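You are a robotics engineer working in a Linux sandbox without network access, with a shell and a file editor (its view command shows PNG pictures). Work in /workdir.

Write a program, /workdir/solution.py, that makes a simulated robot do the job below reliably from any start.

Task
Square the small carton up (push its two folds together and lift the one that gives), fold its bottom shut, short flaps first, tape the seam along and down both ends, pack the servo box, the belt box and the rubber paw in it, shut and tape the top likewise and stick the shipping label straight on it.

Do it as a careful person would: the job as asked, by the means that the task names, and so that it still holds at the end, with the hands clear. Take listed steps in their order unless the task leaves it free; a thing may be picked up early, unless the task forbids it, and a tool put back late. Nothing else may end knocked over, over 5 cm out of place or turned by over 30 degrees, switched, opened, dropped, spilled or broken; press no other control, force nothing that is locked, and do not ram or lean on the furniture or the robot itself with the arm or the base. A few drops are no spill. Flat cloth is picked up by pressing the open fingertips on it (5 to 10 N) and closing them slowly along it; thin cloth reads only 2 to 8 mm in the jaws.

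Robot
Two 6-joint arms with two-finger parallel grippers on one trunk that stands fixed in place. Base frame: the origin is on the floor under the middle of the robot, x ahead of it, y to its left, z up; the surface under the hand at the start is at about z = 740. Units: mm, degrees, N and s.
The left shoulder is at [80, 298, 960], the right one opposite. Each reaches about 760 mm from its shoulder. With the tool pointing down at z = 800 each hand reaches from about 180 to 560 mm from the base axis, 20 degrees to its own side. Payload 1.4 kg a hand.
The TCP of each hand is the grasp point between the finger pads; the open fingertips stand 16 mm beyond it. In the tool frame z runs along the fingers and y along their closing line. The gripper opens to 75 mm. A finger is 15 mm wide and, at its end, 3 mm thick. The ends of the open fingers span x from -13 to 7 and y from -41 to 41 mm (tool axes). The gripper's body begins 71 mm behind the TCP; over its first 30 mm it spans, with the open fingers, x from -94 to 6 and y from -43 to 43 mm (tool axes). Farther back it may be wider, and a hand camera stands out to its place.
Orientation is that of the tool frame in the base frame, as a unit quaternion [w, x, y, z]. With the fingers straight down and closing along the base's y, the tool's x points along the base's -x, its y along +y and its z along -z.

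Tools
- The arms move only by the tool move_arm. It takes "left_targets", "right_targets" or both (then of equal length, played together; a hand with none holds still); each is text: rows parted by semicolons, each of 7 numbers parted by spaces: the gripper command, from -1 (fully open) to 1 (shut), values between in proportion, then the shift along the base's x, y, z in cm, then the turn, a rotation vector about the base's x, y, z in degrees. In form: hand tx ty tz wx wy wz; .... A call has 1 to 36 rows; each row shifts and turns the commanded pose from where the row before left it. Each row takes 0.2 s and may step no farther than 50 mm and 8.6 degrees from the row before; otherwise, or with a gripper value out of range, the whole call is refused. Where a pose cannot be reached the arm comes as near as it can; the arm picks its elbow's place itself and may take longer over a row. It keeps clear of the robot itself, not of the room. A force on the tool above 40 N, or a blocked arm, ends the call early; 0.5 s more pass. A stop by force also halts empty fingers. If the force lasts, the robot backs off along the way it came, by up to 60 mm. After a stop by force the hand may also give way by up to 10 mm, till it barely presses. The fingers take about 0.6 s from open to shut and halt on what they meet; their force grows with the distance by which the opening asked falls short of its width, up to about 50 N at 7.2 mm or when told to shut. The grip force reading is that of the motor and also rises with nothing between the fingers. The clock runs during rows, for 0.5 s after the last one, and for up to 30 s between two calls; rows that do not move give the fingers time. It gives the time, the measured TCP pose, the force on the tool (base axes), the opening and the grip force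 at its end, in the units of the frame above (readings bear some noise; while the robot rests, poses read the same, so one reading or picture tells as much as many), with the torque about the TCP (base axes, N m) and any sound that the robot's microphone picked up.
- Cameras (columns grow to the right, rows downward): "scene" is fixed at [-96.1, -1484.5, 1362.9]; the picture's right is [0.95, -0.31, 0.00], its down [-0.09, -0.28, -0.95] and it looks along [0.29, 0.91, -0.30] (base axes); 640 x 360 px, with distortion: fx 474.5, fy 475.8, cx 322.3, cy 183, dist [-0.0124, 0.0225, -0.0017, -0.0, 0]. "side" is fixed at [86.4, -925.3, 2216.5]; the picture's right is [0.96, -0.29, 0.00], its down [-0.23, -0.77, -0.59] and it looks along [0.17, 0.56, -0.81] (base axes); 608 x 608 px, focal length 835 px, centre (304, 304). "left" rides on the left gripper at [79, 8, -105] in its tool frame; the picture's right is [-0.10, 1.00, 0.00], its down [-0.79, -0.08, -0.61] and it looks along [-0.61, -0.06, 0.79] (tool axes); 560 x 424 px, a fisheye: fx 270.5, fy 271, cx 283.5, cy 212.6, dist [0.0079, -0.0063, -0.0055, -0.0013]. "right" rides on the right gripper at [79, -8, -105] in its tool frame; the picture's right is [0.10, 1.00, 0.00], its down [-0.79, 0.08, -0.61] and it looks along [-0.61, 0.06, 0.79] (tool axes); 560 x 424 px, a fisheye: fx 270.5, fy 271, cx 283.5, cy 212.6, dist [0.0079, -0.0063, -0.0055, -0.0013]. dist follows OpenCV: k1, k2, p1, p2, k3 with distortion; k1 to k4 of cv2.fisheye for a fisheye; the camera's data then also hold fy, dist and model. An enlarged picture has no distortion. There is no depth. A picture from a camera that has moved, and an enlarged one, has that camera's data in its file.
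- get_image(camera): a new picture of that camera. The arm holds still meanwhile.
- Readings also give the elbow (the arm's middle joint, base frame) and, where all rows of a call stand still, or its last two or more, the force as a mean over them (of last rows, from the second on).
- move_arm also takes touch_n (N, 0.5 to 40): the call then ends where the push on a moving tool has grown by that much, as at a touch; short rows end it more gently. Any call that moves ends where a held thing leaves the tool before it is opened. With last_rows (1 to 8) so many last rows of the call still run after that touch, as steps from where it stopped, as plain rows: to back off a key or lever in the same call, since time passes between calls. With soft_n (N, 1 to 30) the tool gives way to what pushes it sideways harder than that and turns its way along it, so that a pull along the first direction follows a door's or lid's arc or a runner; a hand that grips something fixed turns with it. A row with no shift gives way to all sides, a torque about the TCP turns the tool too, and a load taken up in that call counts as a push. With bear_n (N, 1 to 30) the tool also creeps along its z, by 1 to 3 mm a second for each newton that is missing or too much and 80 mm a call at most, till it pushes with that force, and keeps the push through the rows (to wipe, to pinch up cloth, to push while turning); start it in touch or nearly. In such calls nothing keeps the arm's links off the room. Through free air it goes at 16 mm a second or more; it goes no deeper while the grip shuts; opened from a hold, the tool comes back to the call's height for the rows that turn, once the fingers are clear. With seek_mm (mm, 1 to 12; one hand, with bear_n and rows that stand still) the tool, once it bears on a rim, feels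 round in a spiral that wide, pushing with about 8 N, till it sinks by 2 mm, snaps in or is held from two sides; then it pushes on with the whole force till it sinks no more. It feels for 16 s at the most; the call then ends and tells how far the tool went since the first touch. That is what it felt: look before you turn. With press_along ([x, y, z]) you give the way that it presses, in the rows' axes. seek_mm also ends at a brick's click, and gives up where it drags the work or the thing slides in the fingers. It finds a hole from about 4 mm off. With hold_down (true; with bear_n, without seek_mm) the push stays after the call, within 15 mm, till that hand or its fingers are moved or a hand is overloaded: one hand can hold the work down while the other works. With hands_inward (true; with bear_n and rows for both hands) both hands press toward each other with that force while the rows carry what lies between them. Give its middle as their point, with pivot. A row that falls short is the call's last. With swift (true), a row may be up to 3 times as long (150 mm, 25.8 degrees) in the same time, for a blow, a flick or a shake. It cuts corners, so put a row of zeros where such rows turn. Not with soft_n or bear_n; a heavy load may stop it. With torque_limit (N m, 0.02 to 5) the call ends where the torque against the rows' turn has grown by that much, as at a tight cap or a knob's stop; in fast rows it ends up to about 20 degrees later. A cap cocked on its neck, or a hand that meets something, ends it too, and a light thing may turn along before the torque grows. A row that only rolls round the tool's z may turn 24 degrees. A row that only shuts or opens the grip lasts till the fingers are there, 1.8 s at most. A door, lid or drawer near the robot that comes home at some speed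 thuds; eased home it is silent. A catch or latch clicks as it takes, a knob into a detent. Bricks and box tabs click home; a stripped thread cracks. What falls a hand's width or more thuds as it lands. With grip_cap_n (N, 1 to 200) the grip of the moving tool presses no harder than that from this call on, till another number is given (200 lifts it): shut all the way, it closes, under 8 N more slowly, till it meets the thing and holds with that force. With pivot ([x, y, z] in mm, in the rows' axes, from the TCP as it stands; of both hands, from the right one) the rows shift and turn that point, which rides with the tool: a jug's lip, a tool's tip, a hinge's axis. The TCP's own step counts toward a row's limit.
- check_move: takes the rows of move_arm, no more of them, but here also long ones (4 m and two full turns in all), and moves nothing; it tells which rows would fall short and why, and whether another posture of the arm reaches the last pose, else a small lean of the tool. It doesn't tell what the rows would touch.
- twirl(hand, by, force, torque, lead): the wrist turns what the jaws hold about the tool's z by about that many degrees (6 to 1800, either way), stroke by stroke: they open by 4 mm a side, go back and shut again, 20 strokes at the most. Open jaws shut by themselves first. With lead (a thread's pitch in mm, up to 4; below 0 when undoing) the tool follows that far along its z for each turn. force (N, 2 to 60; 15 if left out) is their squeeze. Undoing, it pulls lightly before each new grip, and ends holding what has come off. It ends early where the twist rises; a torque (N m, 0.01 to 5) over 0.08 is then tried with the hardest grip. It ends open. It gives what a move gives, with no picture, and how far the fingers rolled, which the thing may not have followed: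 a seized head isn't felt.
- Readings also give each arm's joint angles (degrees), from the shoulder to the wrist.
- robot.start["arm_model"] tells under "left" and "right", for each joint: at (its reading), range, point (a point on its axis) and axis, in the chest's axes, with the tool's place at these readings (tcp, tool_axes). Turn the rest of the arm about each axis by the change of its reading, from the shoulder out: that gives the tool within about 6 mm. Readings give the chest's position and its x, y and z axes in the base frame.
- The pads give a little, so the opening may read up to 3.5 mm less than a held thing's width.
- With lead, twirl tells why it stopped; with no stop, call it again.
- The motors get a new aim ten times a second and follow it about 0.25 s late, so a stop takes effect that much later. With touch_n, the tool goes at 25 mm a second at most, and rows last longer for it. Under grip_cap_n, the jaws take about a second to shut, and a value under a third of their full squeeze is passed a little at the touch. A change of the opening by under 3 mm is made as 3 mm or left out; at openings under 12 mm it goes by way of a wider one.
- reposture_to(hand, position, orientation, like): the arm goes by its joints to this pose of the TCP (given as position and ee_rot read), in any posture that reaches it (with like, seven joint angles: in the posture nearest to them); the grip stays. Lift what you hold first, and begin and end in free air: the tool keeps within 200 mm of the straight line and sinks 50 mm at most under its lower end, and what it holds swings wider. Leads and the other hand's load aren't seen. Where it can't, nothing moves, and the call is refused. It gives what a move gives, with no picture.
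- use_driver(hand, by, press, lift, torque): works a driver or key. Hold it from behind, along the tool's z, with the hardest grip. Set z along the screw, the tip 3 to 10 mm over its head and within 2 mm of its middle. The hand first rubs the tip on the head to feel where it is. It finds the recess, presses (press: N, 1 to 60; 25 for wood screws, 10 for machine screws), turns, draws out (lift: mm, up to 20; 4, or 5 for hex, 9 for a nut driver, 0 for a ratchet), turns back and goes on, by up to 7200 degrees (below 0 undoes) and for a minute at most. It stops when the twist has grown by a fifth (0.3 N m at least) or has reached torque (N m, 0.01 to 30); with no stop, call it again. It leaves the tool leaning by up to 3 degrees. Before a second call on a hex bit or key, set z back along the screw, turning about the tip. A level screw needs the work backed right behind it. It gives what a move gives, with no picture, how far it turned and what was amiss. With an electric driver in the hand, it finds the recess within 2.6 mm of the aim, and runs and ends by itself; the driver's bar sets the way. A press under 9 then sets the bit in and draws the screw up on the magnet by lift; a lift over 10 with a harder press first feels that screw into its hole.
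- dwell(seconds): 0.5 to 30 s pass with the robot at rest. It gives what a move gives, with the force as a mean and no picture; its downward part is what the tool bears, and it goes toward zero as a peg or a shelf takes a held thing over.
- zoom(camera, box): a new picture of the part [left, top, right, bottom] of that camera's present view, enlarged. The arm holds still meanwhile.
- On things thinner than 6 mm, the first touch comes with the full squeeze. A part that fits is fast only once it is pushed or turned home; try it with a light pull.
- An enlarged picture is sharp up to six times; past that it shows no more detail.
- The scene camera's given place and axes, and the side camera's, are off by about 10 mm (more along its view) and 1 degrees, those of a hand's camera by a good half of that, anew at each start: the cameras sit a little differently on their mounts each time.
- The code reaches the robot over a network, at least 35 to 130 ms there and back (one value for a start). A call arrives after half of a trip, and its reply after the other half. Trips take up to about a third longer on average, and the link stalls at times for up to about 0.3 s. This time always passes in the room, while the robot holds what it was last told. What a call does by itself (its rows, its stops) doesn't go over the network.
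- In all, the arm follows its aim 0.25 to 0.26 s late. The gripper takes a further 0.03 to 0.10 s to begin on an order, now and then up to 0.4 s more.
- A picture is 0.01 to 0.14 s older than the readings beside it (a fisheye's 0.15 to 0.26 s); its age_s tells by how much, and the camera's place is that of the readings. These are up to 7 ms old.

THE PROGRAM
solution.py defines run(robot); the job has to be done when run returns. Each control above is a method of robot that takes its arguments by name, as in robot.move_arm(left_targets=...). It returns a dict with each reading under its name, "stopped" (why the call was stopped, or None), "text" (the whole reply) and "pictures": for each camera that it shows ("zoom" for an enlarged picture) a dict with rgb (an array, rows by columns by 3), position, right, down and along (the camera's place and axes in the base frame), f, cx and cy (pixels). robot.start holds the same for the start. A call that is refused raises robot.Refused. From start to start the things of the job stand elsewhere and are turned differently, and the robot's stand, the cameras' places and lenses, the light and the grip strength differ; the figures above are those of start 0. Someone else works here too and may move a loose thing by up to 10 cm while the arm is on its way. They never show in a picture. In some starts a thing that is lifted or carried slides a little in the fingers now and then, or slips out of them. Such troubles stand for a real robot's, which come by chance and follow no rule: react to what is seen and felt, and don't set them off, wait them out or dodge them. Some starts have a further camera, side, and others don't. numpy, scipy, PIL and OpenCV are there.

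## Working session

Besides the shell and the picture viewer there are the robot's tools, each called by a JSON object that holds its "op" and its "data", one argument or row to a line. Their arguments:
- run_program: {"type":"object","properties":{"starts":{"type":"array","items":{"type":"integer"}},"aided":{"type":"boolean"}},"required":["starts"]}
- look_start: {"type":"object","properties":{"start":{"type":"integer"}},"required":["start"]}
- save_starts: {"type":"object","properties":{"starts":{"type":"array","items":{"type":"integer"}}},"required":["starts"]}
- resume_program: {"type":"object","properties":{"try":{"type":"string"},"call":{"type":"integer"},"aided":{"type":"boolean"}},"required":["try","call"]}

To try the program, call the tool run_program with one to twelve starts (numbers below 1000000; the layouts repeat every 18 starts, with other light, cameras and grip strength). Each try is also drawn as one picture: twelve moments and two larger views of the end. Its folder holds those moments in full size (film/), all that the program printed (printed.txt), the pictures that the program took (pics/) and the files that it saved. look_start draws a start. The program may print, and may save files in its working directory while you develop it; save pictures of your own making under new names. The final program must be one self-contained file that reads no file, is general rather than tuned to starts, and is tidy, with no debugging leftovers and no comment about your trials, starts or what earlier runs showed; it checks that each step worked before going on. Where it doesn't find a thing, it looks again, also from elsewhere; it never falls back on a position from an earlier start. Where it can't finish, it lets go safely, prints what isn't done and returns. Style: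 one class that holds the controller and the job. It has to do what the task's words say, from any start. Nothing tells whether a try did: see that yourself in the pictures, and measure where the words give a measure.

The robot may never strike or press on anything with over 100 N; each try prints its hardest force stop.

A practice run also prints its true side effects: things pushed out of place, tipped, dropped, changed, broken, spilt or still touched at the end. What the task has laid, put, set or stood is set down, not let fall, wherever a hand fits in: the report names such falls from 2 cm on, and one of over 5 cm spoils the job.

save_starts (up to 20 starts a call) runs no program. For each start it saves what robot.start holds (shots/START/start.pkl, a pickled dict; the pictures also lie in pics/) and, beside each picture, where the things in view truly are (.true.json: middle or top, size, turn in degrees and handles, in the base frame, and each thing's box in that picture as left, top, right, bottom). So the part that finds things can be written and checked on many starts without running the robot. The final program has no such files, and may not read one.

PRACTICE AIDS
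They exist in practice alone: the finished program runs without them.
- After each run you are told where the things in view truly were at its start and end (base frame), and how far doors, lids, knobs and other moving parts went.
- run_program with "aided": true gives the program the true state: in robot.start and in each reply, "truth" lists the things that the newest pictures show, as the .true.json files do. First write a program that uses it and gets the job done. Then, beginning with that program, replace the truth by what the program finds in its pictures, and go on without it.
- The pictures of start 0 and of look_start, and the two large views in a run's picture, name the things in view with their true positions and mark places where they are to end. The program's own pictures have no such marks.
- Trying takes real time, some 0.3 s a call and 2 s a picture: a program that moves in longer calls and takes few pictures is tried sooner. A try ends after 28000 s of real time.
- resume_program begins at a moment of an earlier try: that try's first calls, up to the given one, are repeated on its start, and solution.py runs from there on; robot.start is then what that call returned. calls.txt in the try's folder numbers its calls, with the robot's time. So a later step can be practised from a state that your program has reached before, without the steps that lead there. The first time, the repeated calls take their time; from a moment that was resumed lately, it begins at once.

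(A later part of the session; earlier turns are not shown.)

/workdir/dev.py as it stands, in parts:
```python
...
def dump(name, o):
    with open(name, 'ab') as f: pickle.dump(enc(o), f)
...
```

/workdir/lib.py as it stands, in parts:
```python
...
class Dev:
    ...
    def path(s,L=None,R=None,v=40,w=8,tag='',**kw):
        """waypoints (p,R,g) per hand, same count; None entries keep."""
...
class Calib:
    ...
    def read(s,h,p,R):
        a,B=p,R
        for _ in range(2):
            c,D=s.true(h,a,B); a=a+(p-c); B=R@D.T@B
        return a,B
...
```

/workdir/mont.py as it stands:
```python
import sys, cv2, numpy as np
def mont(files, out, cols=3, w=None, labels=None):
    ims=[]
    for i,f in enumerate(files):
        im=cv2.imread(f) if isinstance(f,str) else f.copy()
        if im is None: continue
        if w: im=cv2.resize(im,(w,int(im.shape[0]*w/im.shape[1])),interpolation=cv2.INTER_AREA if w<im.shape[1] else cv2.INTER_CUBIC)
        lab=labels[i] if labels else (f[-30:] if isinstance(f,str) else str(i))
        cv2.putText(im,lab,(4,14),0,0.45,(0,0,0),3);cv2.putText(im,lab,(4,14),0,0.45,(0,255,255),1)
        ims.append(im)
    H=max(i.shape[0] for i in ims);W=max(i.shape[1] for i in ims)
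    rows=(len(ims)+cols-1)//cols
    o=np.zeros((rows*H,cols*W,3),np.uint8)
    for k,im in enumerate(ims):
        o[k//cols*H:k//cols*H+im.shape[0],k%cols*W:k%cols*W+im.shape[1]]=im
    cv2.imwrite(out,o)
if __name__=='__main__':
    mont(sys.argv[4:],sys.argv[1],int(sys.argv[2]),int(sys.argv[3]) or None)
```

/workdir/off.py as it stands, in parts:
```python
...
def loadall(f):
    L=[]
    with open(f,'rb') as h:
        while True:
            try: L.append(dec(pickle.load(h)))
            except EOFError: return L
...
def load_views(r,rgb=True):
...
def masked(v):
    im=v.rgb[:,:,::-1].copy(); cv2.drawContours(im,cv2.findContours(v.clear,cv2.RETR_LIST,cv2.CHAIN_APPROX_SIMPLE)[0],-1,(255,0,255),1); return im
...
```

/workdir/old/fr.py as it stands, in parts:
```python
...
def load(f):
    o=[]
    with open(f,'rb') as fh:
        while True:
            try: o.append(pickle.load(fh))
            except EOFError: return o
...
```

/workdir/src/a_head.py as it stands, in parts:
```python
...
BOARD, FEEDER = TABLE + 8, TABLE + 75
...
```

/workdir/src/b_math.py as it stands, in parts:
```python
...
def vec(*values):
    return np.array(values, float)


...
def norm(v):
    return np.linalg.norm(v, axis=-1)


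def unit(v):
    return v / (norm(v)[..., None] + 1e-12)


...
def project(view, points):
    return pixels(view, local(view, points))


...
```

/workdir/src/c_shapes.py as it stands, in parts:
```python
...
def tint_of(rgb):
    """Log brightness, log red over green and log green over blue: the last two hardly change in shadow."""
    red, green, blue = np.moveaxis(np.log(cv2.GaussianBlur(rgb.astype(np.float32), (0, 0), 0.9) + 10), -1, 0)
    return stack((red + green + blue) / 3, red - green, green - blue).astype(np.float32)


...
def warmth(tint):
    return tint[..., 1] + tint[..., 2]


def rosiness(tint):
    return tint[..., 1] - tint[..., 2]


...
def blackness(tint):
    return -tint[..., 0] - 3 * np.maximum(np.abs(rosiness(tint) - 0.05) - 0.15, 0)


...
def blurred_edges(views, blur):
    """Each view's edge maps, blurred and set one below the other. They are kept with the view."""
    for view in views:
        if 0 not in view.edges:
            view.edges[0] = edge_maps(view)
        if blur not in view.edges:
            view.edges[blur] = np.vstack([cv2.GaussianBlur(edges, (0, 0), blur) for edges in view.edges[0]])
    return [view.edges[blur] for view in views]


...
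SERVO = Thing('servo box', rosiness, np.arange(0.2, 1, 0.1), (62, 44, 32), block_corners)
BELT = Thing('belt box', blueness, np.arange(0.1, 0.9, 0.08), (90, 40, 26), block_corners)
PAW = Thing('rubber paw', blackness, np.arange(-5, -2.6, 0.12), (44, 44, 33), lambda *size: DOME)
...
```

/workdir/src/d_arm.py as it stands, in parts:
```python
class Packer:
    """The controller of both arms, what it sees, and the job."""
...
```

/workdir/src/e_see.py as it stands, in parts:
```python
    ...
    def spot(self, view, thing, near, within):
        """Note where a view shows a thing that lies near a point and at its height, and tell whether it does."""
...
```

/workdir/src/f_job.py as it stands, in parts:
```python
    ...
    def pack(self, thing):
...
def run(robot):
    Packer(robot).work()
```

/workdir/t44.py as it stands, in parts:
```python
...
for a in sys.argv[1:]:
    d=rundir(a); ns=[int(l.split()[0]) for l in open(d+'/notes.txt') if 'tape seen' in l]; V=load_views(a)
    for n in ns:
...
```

View /workdir/v/a.png

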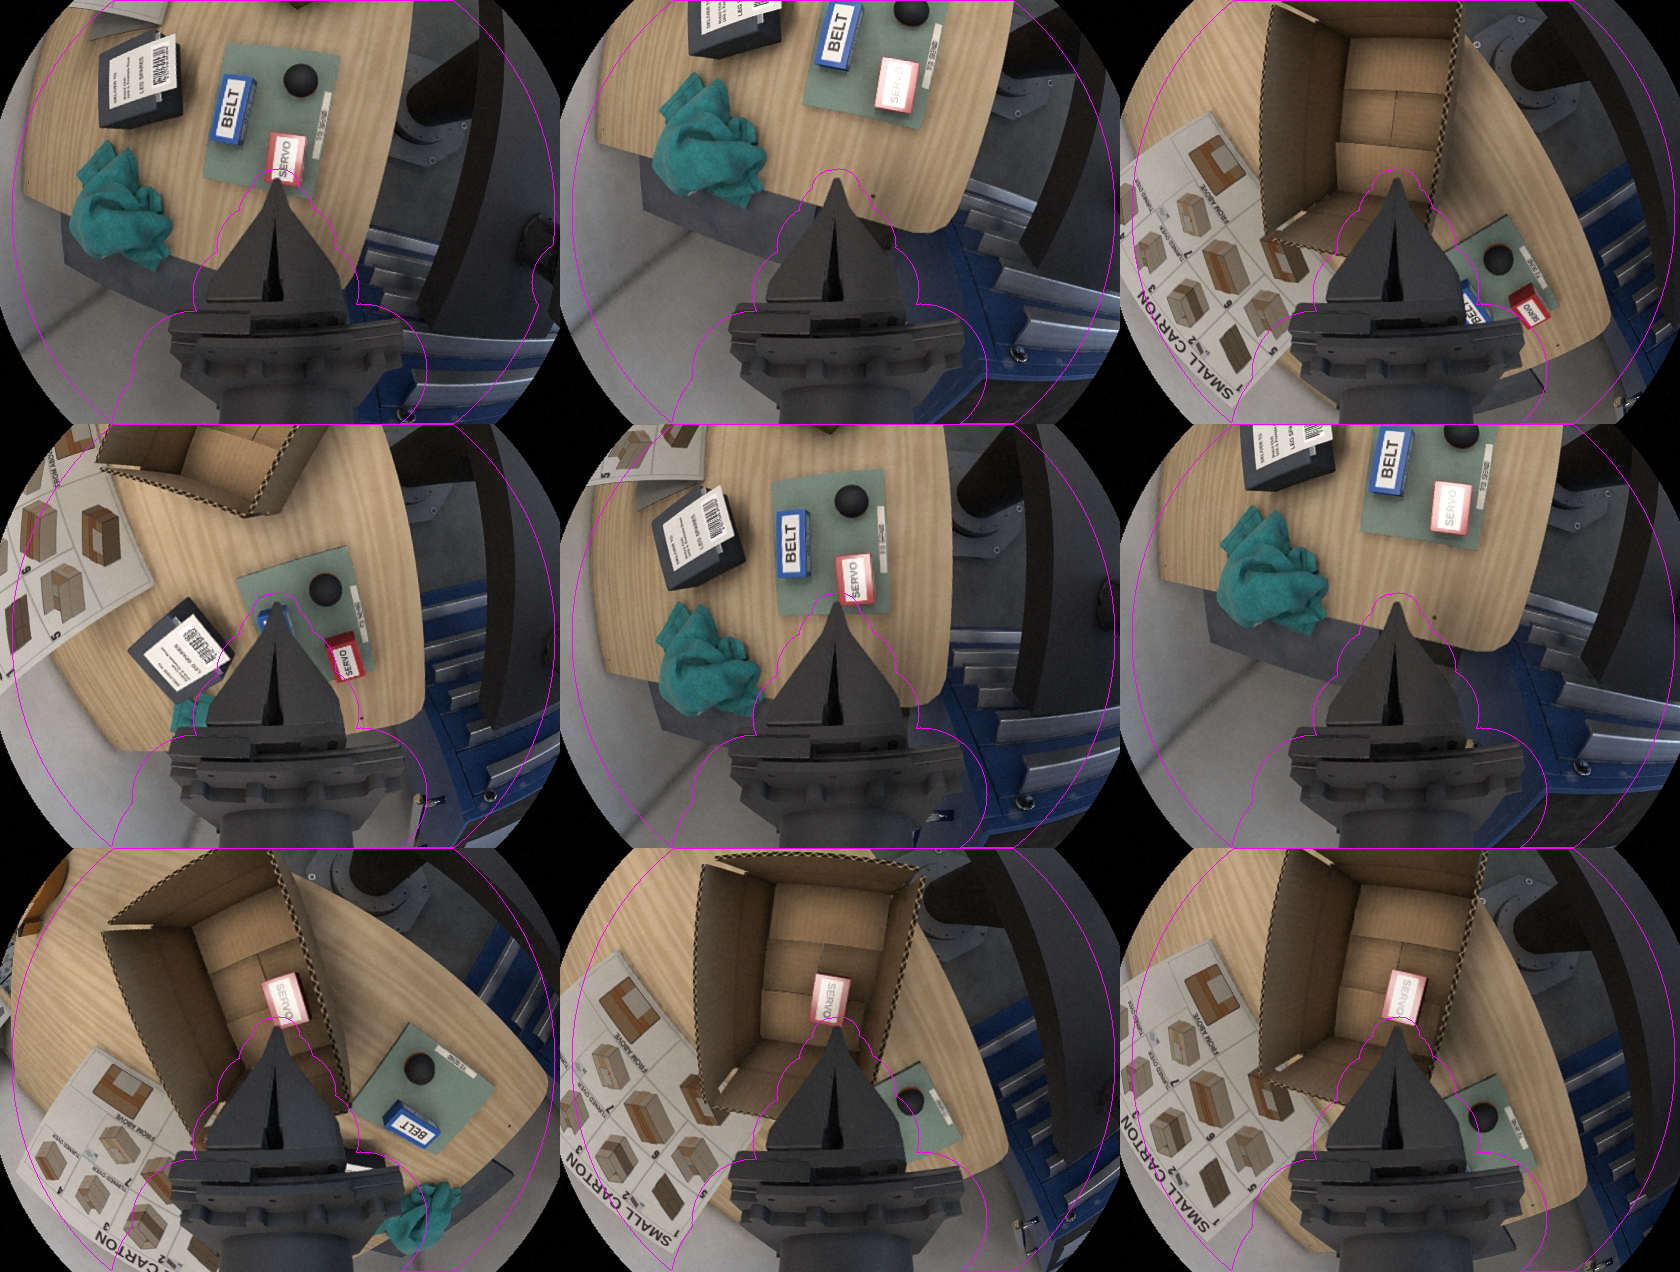

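```bash
cd /workdir && cat off.py | head -40; cat t11.py; sed -n '/def see_label/,$p' src/e_see.py | head -70
```

```text
"""offline helpers: exec(open('off.py').read())"""
import glob,pickle,json,time,sys,os
SRC=''.join(open(f).read() for f in sorted(glob.glob('/workdir/src/*.py'))); OPT={'dry':1}
exec(compile(SRC,'src','exec')); exec(open('/workdir/dev.py').read()); exec(open('/workdir/devx.py').read())
from mont import mont
def loadall(f):
    L=[]
    with open(f,'rb') as h:
        while True:
            try: L.append(dec(pickle.load(h)))
            except EOFError: return L
def rundir(r): return sorted(glob.glob(f'/workdir/runs/{r}*'))[-1]
def load_views(r,rgb=True):
    d=rundir(r); out=[]; cal={}
    if os.path.exists(d+'/survey.pk'): cal={n:(p,R) for n,p,R in loadall(d+'/survey.pk')[0]['poses']}
    for o in loadall(d+'/views.pk'):
        v=SimpleNamespace(**o['view']); v.n=o['n']; v.edges={}; v.tag=o['tag']; v.guess=o['carton']; v.truth={t['name'].replace('small carton ',''):t for t in o['truth']}; v.run=os.path.basename(d)
        v.file=d+'/pics/'+PICS(d)[len(out)]
        if rgb: v.rgb=cv2.imread(v.file)[:,:,::-1].copy(); v.clear=cv2.imdecode(v.clear,0); v.tint=tint_of(v.rgb)
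        if v.n in cal: v.p,v.R=cal[v.n]
        out.append(v)
    return out
_P={}
def PICS(d):
    if d not in _P: _P[d]=sorted((f for f in os.listdir(d+'/pics') if f.endswith(('left.png','right.png')) and not f.startswith('000')),key=lambda f:int(f.split('_')[0]))
    return _P[d]
def truths(views):
    T={}
    for v in views: T.update(v.truth)
    return T
def masked(v):
    im=v.rgb[:,:,::-1].copy(); cv2.drawContours(im,cv2.findContours(v.clear,cv2.RETR_LIST,cv2.CHAIN_APPROX_SIMPLE)[0],-1,(255,0,255),1); return im
def draw(v,solids,im=None,c=(0,255,0),k=2):
    if im is None: im=cv2.resize(v.rgb[:,:,::-1],None,fx=k,fy=k,interpolation=cv2.INTER_CUBIC)
    parts,places,_=outline(solids); P=spots(solids,parts,places); P=P[unhidden(solids,P,v.p)]
    for u in project(v,P): cv2.circle(im,tuple(np.round((u+0.5)*k-0.5).astype(int).tolist()),1,c,-1)
    return im
def crop(v,im,solids,k=2,m=40):
    u=project(v,solids.centres)*k; c=(u.min(0)+u.max(0))/2; w=np.ptp(u,axis=0).max()/2+m*k
    return cv2.getRectSubPix(im,(int(2*w),int(2*w)),(float(c[0]),float(c[1])))
exec(open('off.py').read())
r=sys.argv[1]; thing=globals()[sys.argv[2]]; V={v.n:v for v in load_views(r)}; wood=loadall(rundir(r)+'/fits.pk')[-1]['wood']; ims=[]
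base=FEEDER if thing is LABEL else BOARD
for n in map(int,sys.argv[3:]):
    v=V[n]; t=v.tint-wood[v.hand]; m=thing.measure(t); L=thing.levels
    ims+= [masked(v), cv2.applyColorMap(np.uint8(np.clip((m-L[0])/(L[-1]-L[0]),0,1)*255),cv2.COLORMAP_JET)]
    print(n); print(blobs_like(v,thing,thing.size,base,t))
while len(ims)%4: ims.append(0*ims[0])
cv2.imwrite('v/a.png',np.vstack([np.hstack(ims[i:i+4]) for i in range(0,len(ims),4)]))
    def see_label(self):
        self.see_thing(LABEL, FEEDER, [(560, 240), (600, 320), (540, 160)])

    def label_on_feeder(self, near):
        """The label's frame as the left camera sees it from close by, or None if it does not lie there."""
        view = self.picture('left')
        (x, y, _, height), score = self.fine_fit([view], standing(LABEL_SHEET),
                                                 np.r_[near.p[:2], yaw_of(near), near.p[2] - TABLE], [7, 7, 1, 7])
        frame = Pose(vec(x, y, TABLE + height), near.R)
        on_it, beside = (np.median(sample(view.tint, project(view, at(frame, *grid((0, 15, 30, 45), across, 0).T)))[:, 0])
                         for across in ((-25, 0, 25), (46, 52)))
        return frame if score > 0.35 and on_it > beside + 0.4 else None

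    def redness(self, views, roll):
        """A function that tells for rows of x, y and yaw how well the gun's red parts lie on red, from -1 to 1."""
        red_parts = blocks(*GUN_RED[:1] if roll else GUN_RED)
        return colour_score(views, self.colours(views, looks_red), resting(red_parts, roll), ZERO)

    def gun_guesses(self, views, roll):
        """Places at which the gun, rolled so far, would have its handle on something red."""
        handle = at(gun_frame(0, 0, 0, roll), *HANDLE)
        points = np.vstack([on_level(view, np.argwhere(red > 0.5)[:, ::-1], handle[2])
                            for view, red in zip(views, self.colours(views, looks_red))])
        yaws = self.random.uniform(-180, 180, 4000)
        points = self.random.choice([HOIST[:3], *points[norm(points[:, :2] - (450, -350)) < 450]], len(yaws))
        tries = np.c_[(points - spin(Z, yaws) @ handle)[:, :2], yaws]
        tries = tries[np.argsort(-self.redness(views, roll)(tries))[:150]]
        return [np.r_[guess, roll] for guess in distinct(tries, (15, 15, 10))[:8]]

    def gun_evidence(self, views, guess):
        """How much speaks for the gun near a guess, and its place."""
        shape = resting(GUN, guess[3])
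        found, score = self.fine_fit(views, shape, guess[:3], [10, 10, 4])
        count = edge_score(views, blurred_edges(views, 1), shape, found)[1]
        return count * (score - 0.12) * (self.redness(views, guess[3])(found[None])[0] > 0), np.r_[found, guess[3]]

    def fit_gun(self, views, guesses):
        """Fit the gun to views from the best of some guesses, and tell whether it is there."""
        evidence, found = max((self.gun_evidence(views, guess) for guess in guesses), key=lambda fit: fit[0])
        if evidence > 5:
            self.gun = found
        return evidence > 5

    def search_gun(self, views):
        return self.fit_gun(views, [self.gun, *[guess for roll in (0, -90, 90) for guess in self.gun_guesses(views, roll)]])

    def see_gun(self):
        """Look for the gun where it should be, and else all over the table. If it has moved, look twice."""
        for y in (None, -480, -250, -20):
            if y is None or self.search_gun([self.look('right', vec(470, y, TABLE), 180, 70, 420)]):
                views = []
                for bearing in (180, 110, -110):
                    expected = self.gun
                    views.append(self.look('right', at(gun_frame(*self.gun), 0, 0, 30), bearing, 72, 370))
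                    if not self.search_gun(views):
                        break
                    if gun_gap(self.gun, expected) < 30:
                        return
        raise RuntimeError('the tape gun is not to be seen')

    def gun_in_hand(self, held):
        """Where the gun really sits in the jaws, from the hand's own camera."""
        view, tool, hub = self.picture('right', show_load=True), self.pose('right'), at(held, *HUB + 26 * Z)

        def slipped(guess):
            R = spin(Y, guess[..., 2])
            return Pose(hub + stack(guess[..., 0], 0, guess[..., 1]) + R @ (held.p - hub), R @ held.R)

        def shape(guess):
            pose = slipped(guess)
```

```bash
cd /workdir && cat > t46.py <<'E'
"""cache of packing views (with truth) -> v/pack.pk"""
exec(open('off.py').read())
out=[]
for d in sorted(sum([glob.glob(f'runs/{a}_*') for a in sys.argv[1:]],[])):
    r=os.path.basename(d); wood=loadall(d+'/fits.pk')[-1]['wood']
    for v in load_views(r,False):
        if v.hand=='left' and v.tag.startswith('pack'): v.wood=wood['left']; out.append(v)
pickle.dump(out,open('v/pack.pk','wb')); print(len(out))
E
python3 t46.py 080 083
cat > t47.py <<'E'
exec(open('off.py').read())
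V=pickle.load(open('v/pack.pk','rb')); name=sys.argv[1]; thing0=globals()[name]
variants={'old':thing0}
if name=='SERVO':
    variants['g1']=thing0._replace(measure=lambda t: rosiness(t)+1.2*np.maximum(t[...,0]-5.1,0))
    variants['g2']=thing0._replace(measure=lambda t: rosiness(t)*(1+6*np.maximum(t[...,0]-5.0,0)))
    variants['lo']=thing0._replace(levels=np.r_[0.12,0.16,np.arange(0.2,1,0.1)])
res={k:[] for k in variants}
for v in V:
    t=v.truth.get(thing0.name)
    v.rgb=cv2.imread(v.file)[:,:,::-1].copy(); clear=v.clear; v.clear=cv2.imdecode(clear,0); v.tint=tint_of(v.rgb)
    c=vec(*t['centre']) if t else None
    base=(c[2]-thing0.size[2]/2) if t else BOARD
    near=np.r_[c[:2],base] if t else vec(400,250,BOARD)
    steep=t and unit(v.p-c)[2]>0.85
    for k,th in variants.items():
        s=SimpleNamespace(wood={'left':v.wood},sights={}); ok=Packer.spot(s,v,th,near,200)
        e=norm(s.sights[th.name].p[:2]-near[:2]) if ok else np.nan
        res[k].append((v.run[-7:],v.n,bool(t),bool(steep),ok,e))
    v.rgb=v.tint=None; v.clear=clear
for k,R in res.items():
    print(k,'views',len(R),'steep',sum(r[3] for r in R),'found steep',sum(r[3] and r[4] and r[5]<35 for r in R),'found other',sum(r[2] and not r[3] and r[4] and r[5]<35 for r in R),'false',[(r[0],r[1],round(r[5])) for r in R if r[4] and (not r[2] or r[5]>=35)][:12])
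pickle.dump(res,open('v/res.pk','wb'))
E
time python3 t47.py SERVO
```

```text
391
old views 391 steep 259 found steep 152 found other 2 false []
g1 views 391 steep 259 found steep 164 found other 2 false [('start65', 440, 98)]
g2 views 391 steep 259 found steep 167 found other 2 false []
lo views 391 steep 259 found steep 168 found other 4 false []
real	1m23.680s
user	1m24.770s
sys	0m5.977s
```

```bash
cd /workdir && cat > t48.py <<'E'
exec(open('off.py').read())
import re
V={(v.run,v.n):v for v in pickle.load(open('v/pack.pk','rb'))}
todo=[]
for d in sorted(glob.glob('runs/080_*')+glob.glob('runs/083_*')):
    for l in open(d+'/notes.txt'):
        m=re.match(r'(\d+) +spot (servo box|belt box|rubber paw) False',l)
        if m and (os.path.basename(d),int(m[1])) in V: todo.append((V[os.path.basename(d),int(m[1])],m[2]))
TH={t.name:t for t in(SERVO,BELT,PAW)}; ims=[]
for v,name in todo:
    t=v.truth.get(name); th=TH[name]
    if not t: print(v.run,v.n,name,'not in view'); continue
    rgb=cv2.imread(v.file)[:,:,::-1].copy(); w=SimpleNamespace(**{**vars(v),'rgb':rgb,'clear':cv2.imdecode(v.clear,0),'tint':tint_of(rgb)})
    c=vec(*t['centre']); near=np.r_[c[:2],c[2]-th.size[2]/2]; r=[]
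    for th2 in [th]+([th._replace(levels=np.r_[0.08,0.11,0.14,0.17,th.levels])] if th is SERVO else []):
        s=SimpleNamespace(wood={'left':v.wood},sights={}); r.append(Packer.spot(s,w,th2,near,200))
    print(v.run,v.n,name,r)
    if not r[-1]:
        im=cv2.getRectSubPix(masked(w),(160,160),tuple(map(float,project(w,c)))); cv2.putText(im,f'{v.run[-2:]}:{v.n} {name[:4]}',(2,12),0,.45,(0,255,255)); ims.append(im)
while len(ims)%9: ims.append(0*ims[0])
cv2.imwrite('v/a.png',np.vstack([np.hstack(ims[i:i+9]) for i in range(0,len(ims),9)]))
E
python3 t48.py | awk '{printf "%s:%s %s %s%s; ", substr($1,10), $2, $3, $5, $6}'
```

```text
40:523 rubber [False]; 40:525 rubber [False]; 40:527 rubber [False]; 42:469 rubber [False]; 42:471 rubber [False]; 42:473 rubber [False]; 42:495 rubber [False]; 42:497 rubber [False]; 42:499 rubber [False]; 42:501 rubber [False]; 42:503 rubber [False]; 42:505 rubber [False]; 42:507 rubber [False]; 42:534 rubber [False]; 42:536 rubber [False]; 42:538 rubber [False]; 42:540 rubber [False]; 42:542 rubber [False]; 42:544 rubber [False]; 42:546 rubber [False]; 47:497 rubber [False]; 47:499 rubber [False]; 47:501 rubber [False]; 47:503 rubber [False]; 47:505 rubber [False]; 47:507 rubber [False]; 47:509 rubber [False]; 47:536 rubber [False]; 47:538 rubber [False]; 47:540 rubber [False]; 47:542 rubber [False]; 47:544 rubber [False]; 47:546 rubber [False]; 47:548 rubber [False]; 55:524 servo [False,False]; 55:526 servo [False,False]; 55:528 servo [False,np.True_]; 60:481 rubber [False]; 61:448 servo [False,False]; 62:485 rubber [False]; 63:463 belt [False]; 64:517 belt [False]; 64:519 belt [False]; 64:521 belt [np.True_]; 64:535 belt [False]; 66:451 servo [False,np.True_]; 69:444 servo [False,np.True_]; 69:446 servo [False,np.True_]; 69:448 servo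 [False,np.True_]; 69:450 servo [False,np.True_]; 69:452 servo [False,False]; 69:466 servo [False,np.True_]; 69:488 servo [False,np.True_]; 69:490 servo [False,np.True_]; 69:492 servo [False,False]; 69:494 servo [False,False]; 71:504 rubber [False]; 
```

View /workdir/v/a.png

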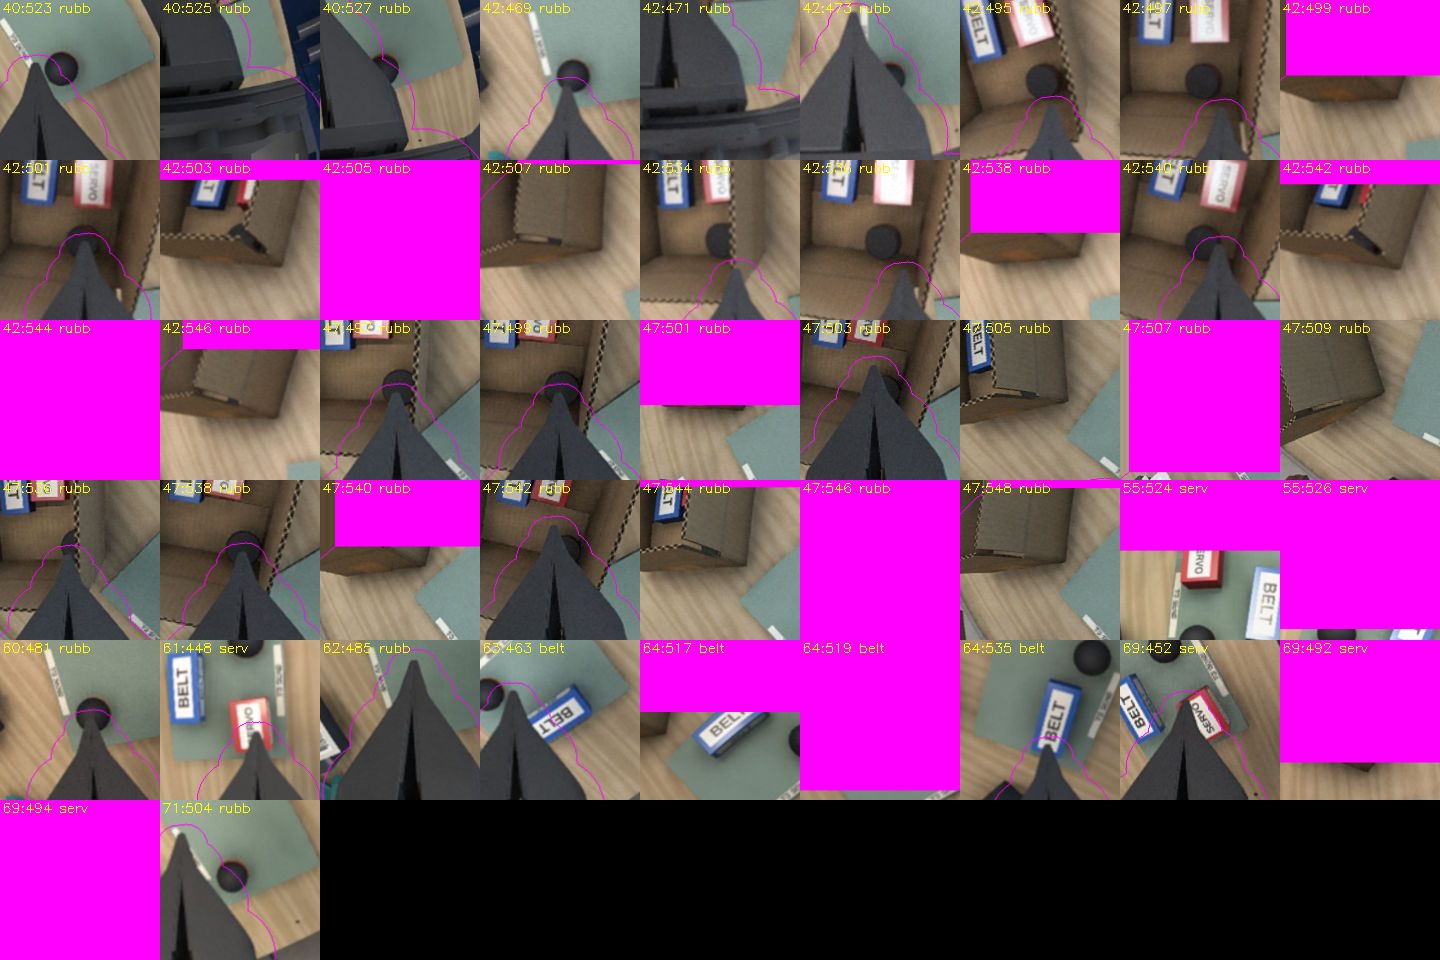

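```bash
cd /workdir && cat > t49.py <<'E'
exec(open('off.py').read())
import re
for d in sorted(glob.glob(f'runs/{sys.argv[1]}_*')):
    C=[c for c in loadall(d+'/calls.pk') if c['tag'].startswith('pack') and 'left_targets' in c['args']]; out=[]
    for c in C:
        if 'grip_cap_n' in c['args']:
            r=c['reply']; w,x,y,z=r['left_ee_rot']; R=Rotation.from_quat([x,y,z,w]).as_matrix()
            out.append(f"{c['n']}{'g' if c['args']['grip_cap_n']<100 else 'o'} lean {np.degrees(np.arcsin(R[2,0])):.0f} tilt {np.degrees(np.arcsin(R[2,1])):.0f} Fz {r['left_wrist_force'][2]:.0f}")
    print(d[-2:],' | '.join(out))
E
python3 t49.py 083; python3 t11.py 080_start42 PAW 497 536 | head -20
```

```text
54 460g lean -7 tilt -1 Fz 1 | 468o lean 7 tilt -1 Fz 1 | 489o lean 13 tilt 2 Fz 2 | 503g lean 8 tilt -1 Fz 1 | 513o lean 11 tilt -19 Fz 2 | 530g lean 6 tilt -2 Fz 2 | 541o lean 5 tilt 4 Fz 2
55 540g lean 21 tilt 1 Fz -0 | 551o lean 7 tilt 3 Fz 1 | 569g lean 7 tilt -1 Fz 0 | 578o lean 13 tilt -18 Fz 1 | 598g lean 5 tilt 1 Fz 2 | 607o lean 7 tilt 6 Fz 0
57 450g lean -21 tilt -0 Fz 1 | 460o lean 5 tilt 2 Fz 0 | 478g lean 9 tilt -1 Fz 1 | 487o lean 10 tilt -19 Fz 1 | 505g lean 3 tilt 1 Fz 1 | 514o lean 5 tilt 5 Fz 1
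60 439g lean 5 tilt 3 Fz 3 | 447o lean 3 tilt 1 Fz 2 | 463g lean 8 tilt -1 Fz 1 | 471o lean 9 tilt -20 Fz -0 | 489g lean 2 tilt -1 Fz 1 | 497o lean 3 tilt 4 Fz 2
61 457g lean 3 tilt 2 Fz 2 | 466o lean 5 tilt 0 Fz 2 | 483g lean 9 tilt 2 Fz 2 | 492o lean 10 tilt -20 Fz 1 | 508g lean 5 tilt -2 Fz -1 | 516o lean 5 tilt 4 Fz 1
62 441g lean 7 tilt 2 Fz 1 | 450o lean 2 tilt -0 Fz 1 | 467g lean 6 tilt -2 Fz -0 | 475o lean 6 tilt -21 Fz 2 | 496g lean 1 tilt -3 Fz 2 | 504o lean 3 tilt 3 Fz 1
63 444g lean 4 tilt -2 Fz 1 | 453o lean 6 tilt 1 Fz 2 | 473g lean 8 tilt -2 Fz 1 | 482o lean 11 tilt -18 Fz 3 | 499g lean 6 tilt -1 Fz 0 | 508o lean 6 tilt 7 Fz 1
64 498g lean -13 tilt -5 Fz -0 | 507o lean 7 tilt -1 Fz 1 | 530g lean -8 tilt -4 Fz 1 | 531o lean -8 tilt -4 Fz -1 | 544g lean 3 tilt -3 Fz 1 | 555o lean 14 tilt -19 Fz 1 | 572g lean 5 tilt -3 Fz 1 | 581o lean 6 tilt 4 Fz 0
65 448g lean 17 tilt -1 Fz 1 | 457o lean 3 tilt 0 Fz 1 | 475g lean 12 tilt 1 Fz 2 | 484o lean 8 tilt -17 Fz 2 | 500g lean 6 tilt 0 Fz 2 | 509o lean 3 tilt 6 Fz 0
66 460g lean 6 tilt -2 Fz -0 | 468o lean 6 tilt -1 Fz 1 | 489g lean 7 tilt 3 Fz 1 | 500o lean 13 tilt -19 Fz 2 | 521g lean 6 tilt -3 Fz 1 | 531o lean 6 tilt 4 Fz 0
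69 454o lean 18 tilt -8 Fz -0 | 477g lean 6 tilt 1 Fz 2 | 485o lean 3 tilt 2 Fz 2 | 510g lean 8 tilt -1 Fz 3 | 519o lean 8 tilt -18 Fz 0 | 536g lean 2 tilt -1 Fz 0 | 544o lean 3 tilt 4 Fz 1
71 457g lean 20 tilt -2 Fz 1 | 466o lean 3 tilt 6 Fz 2 | 484g lean 10 tilt 4 Fz 0 | 494o lean 9 tilt -15 Fz 2 | 513g lean 2 tilt 4 Fz 1 | 522o lean 2 tilt 9 Fz 0
497
[[   0.     0.     0.     6. ]
 [ 765.6  208.1   48.     4.9]
 [1083.3 -164.5  -45.     5.1]
 [ 288.3  353.3   30.     5.3]
 [ 827.9 -247.8  -15.     4.9]
 [ 660.3 -261.6    0.     2.8]
 [ 361.1  -23.   -30.     5.9]
 [ 401.2  -72.9  -15.     5.3]
 [ 766.2  211.7   42.     4.6]
 [ 808.1 -252.5  -15.     5. ]
 [ 361.4  -22.9  -30.     5.9]
 [ 402.4  -74.3   51.     5.3]
 [ 198.   910.3  -15.     5.9]
 [ 763.2  212.6    0.     4.7]
 [ 855.1  -33.3    0.     4.6]
 [ 553.2   57.8    0.     5.3]
 [ 362.   -22.9  -30.     6. ]
 [ 404.8  -72.3  -87.     5.6]
 [ 194.5  913.7  -15.     5.3]
```

View /workdir/v/a.png

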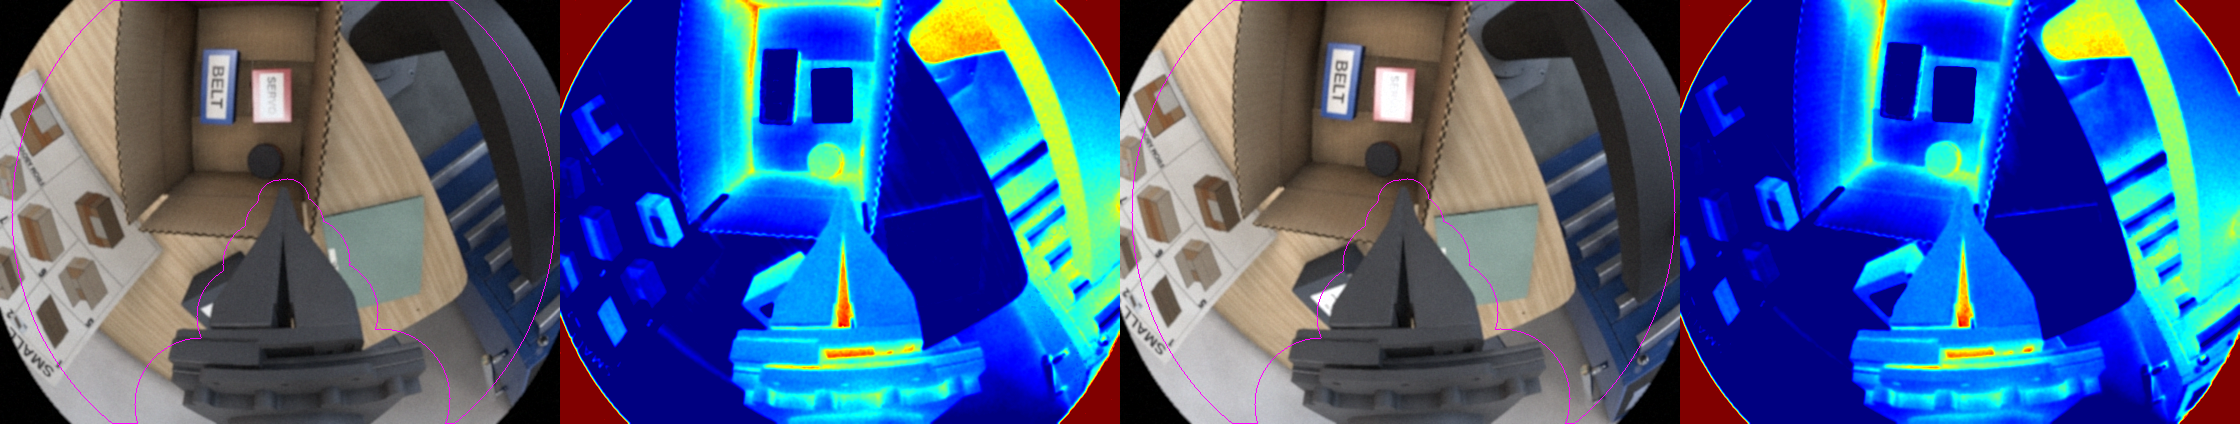

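```bash
cd /workdir && sed -n '/^def warmth/,/^def rosiness/p' src/c_shapes.py; python3 - <<'E'
import re
s=open('/workdir/t47.py').read()
s=s.replace("res={k","""if name=='PAW':
    for k,c in ((1,0.3),(2,0.2),(1,0.6)): variants[f'w{k}_{c}']=thing0._replace(measure=lambda t,k=k,c=c: blackness(t)-k*np.maximum(warmth(t)+c,0))
res={k""",1).replace("'false',","'42:',[r[1] for r in R if r[0]=='start42' and r[1]>490 and r[4]],'false',")
open('/workdir/t47.py','w').write(s)
E
time python3 t47.py PAW
```

```text
def warmth(tint):
    return tint[..., 1] + tint[..., 2]


def rosiness(tint):
old views 391 steep 274 found steep 192 found other 86 42: [] false [('start36', 424, 184)]
w1_0.3 views 391 steep 274 found steep 196 found other 84 42: [495, 497, 534, 536] false [('start36', 424, 184)]
w2_0.2 views 391 steep 274 found steep 197 found other 85 42: [495, 497, 534, 536] false [('start36', 424, 184)]
w1_0.6 views 391 steep 274 found steep 193 found other 82 42: [495, 497, 534, 536] false []
real	3m7.609s
user	3m6.245s
sys	0m7.673s
```

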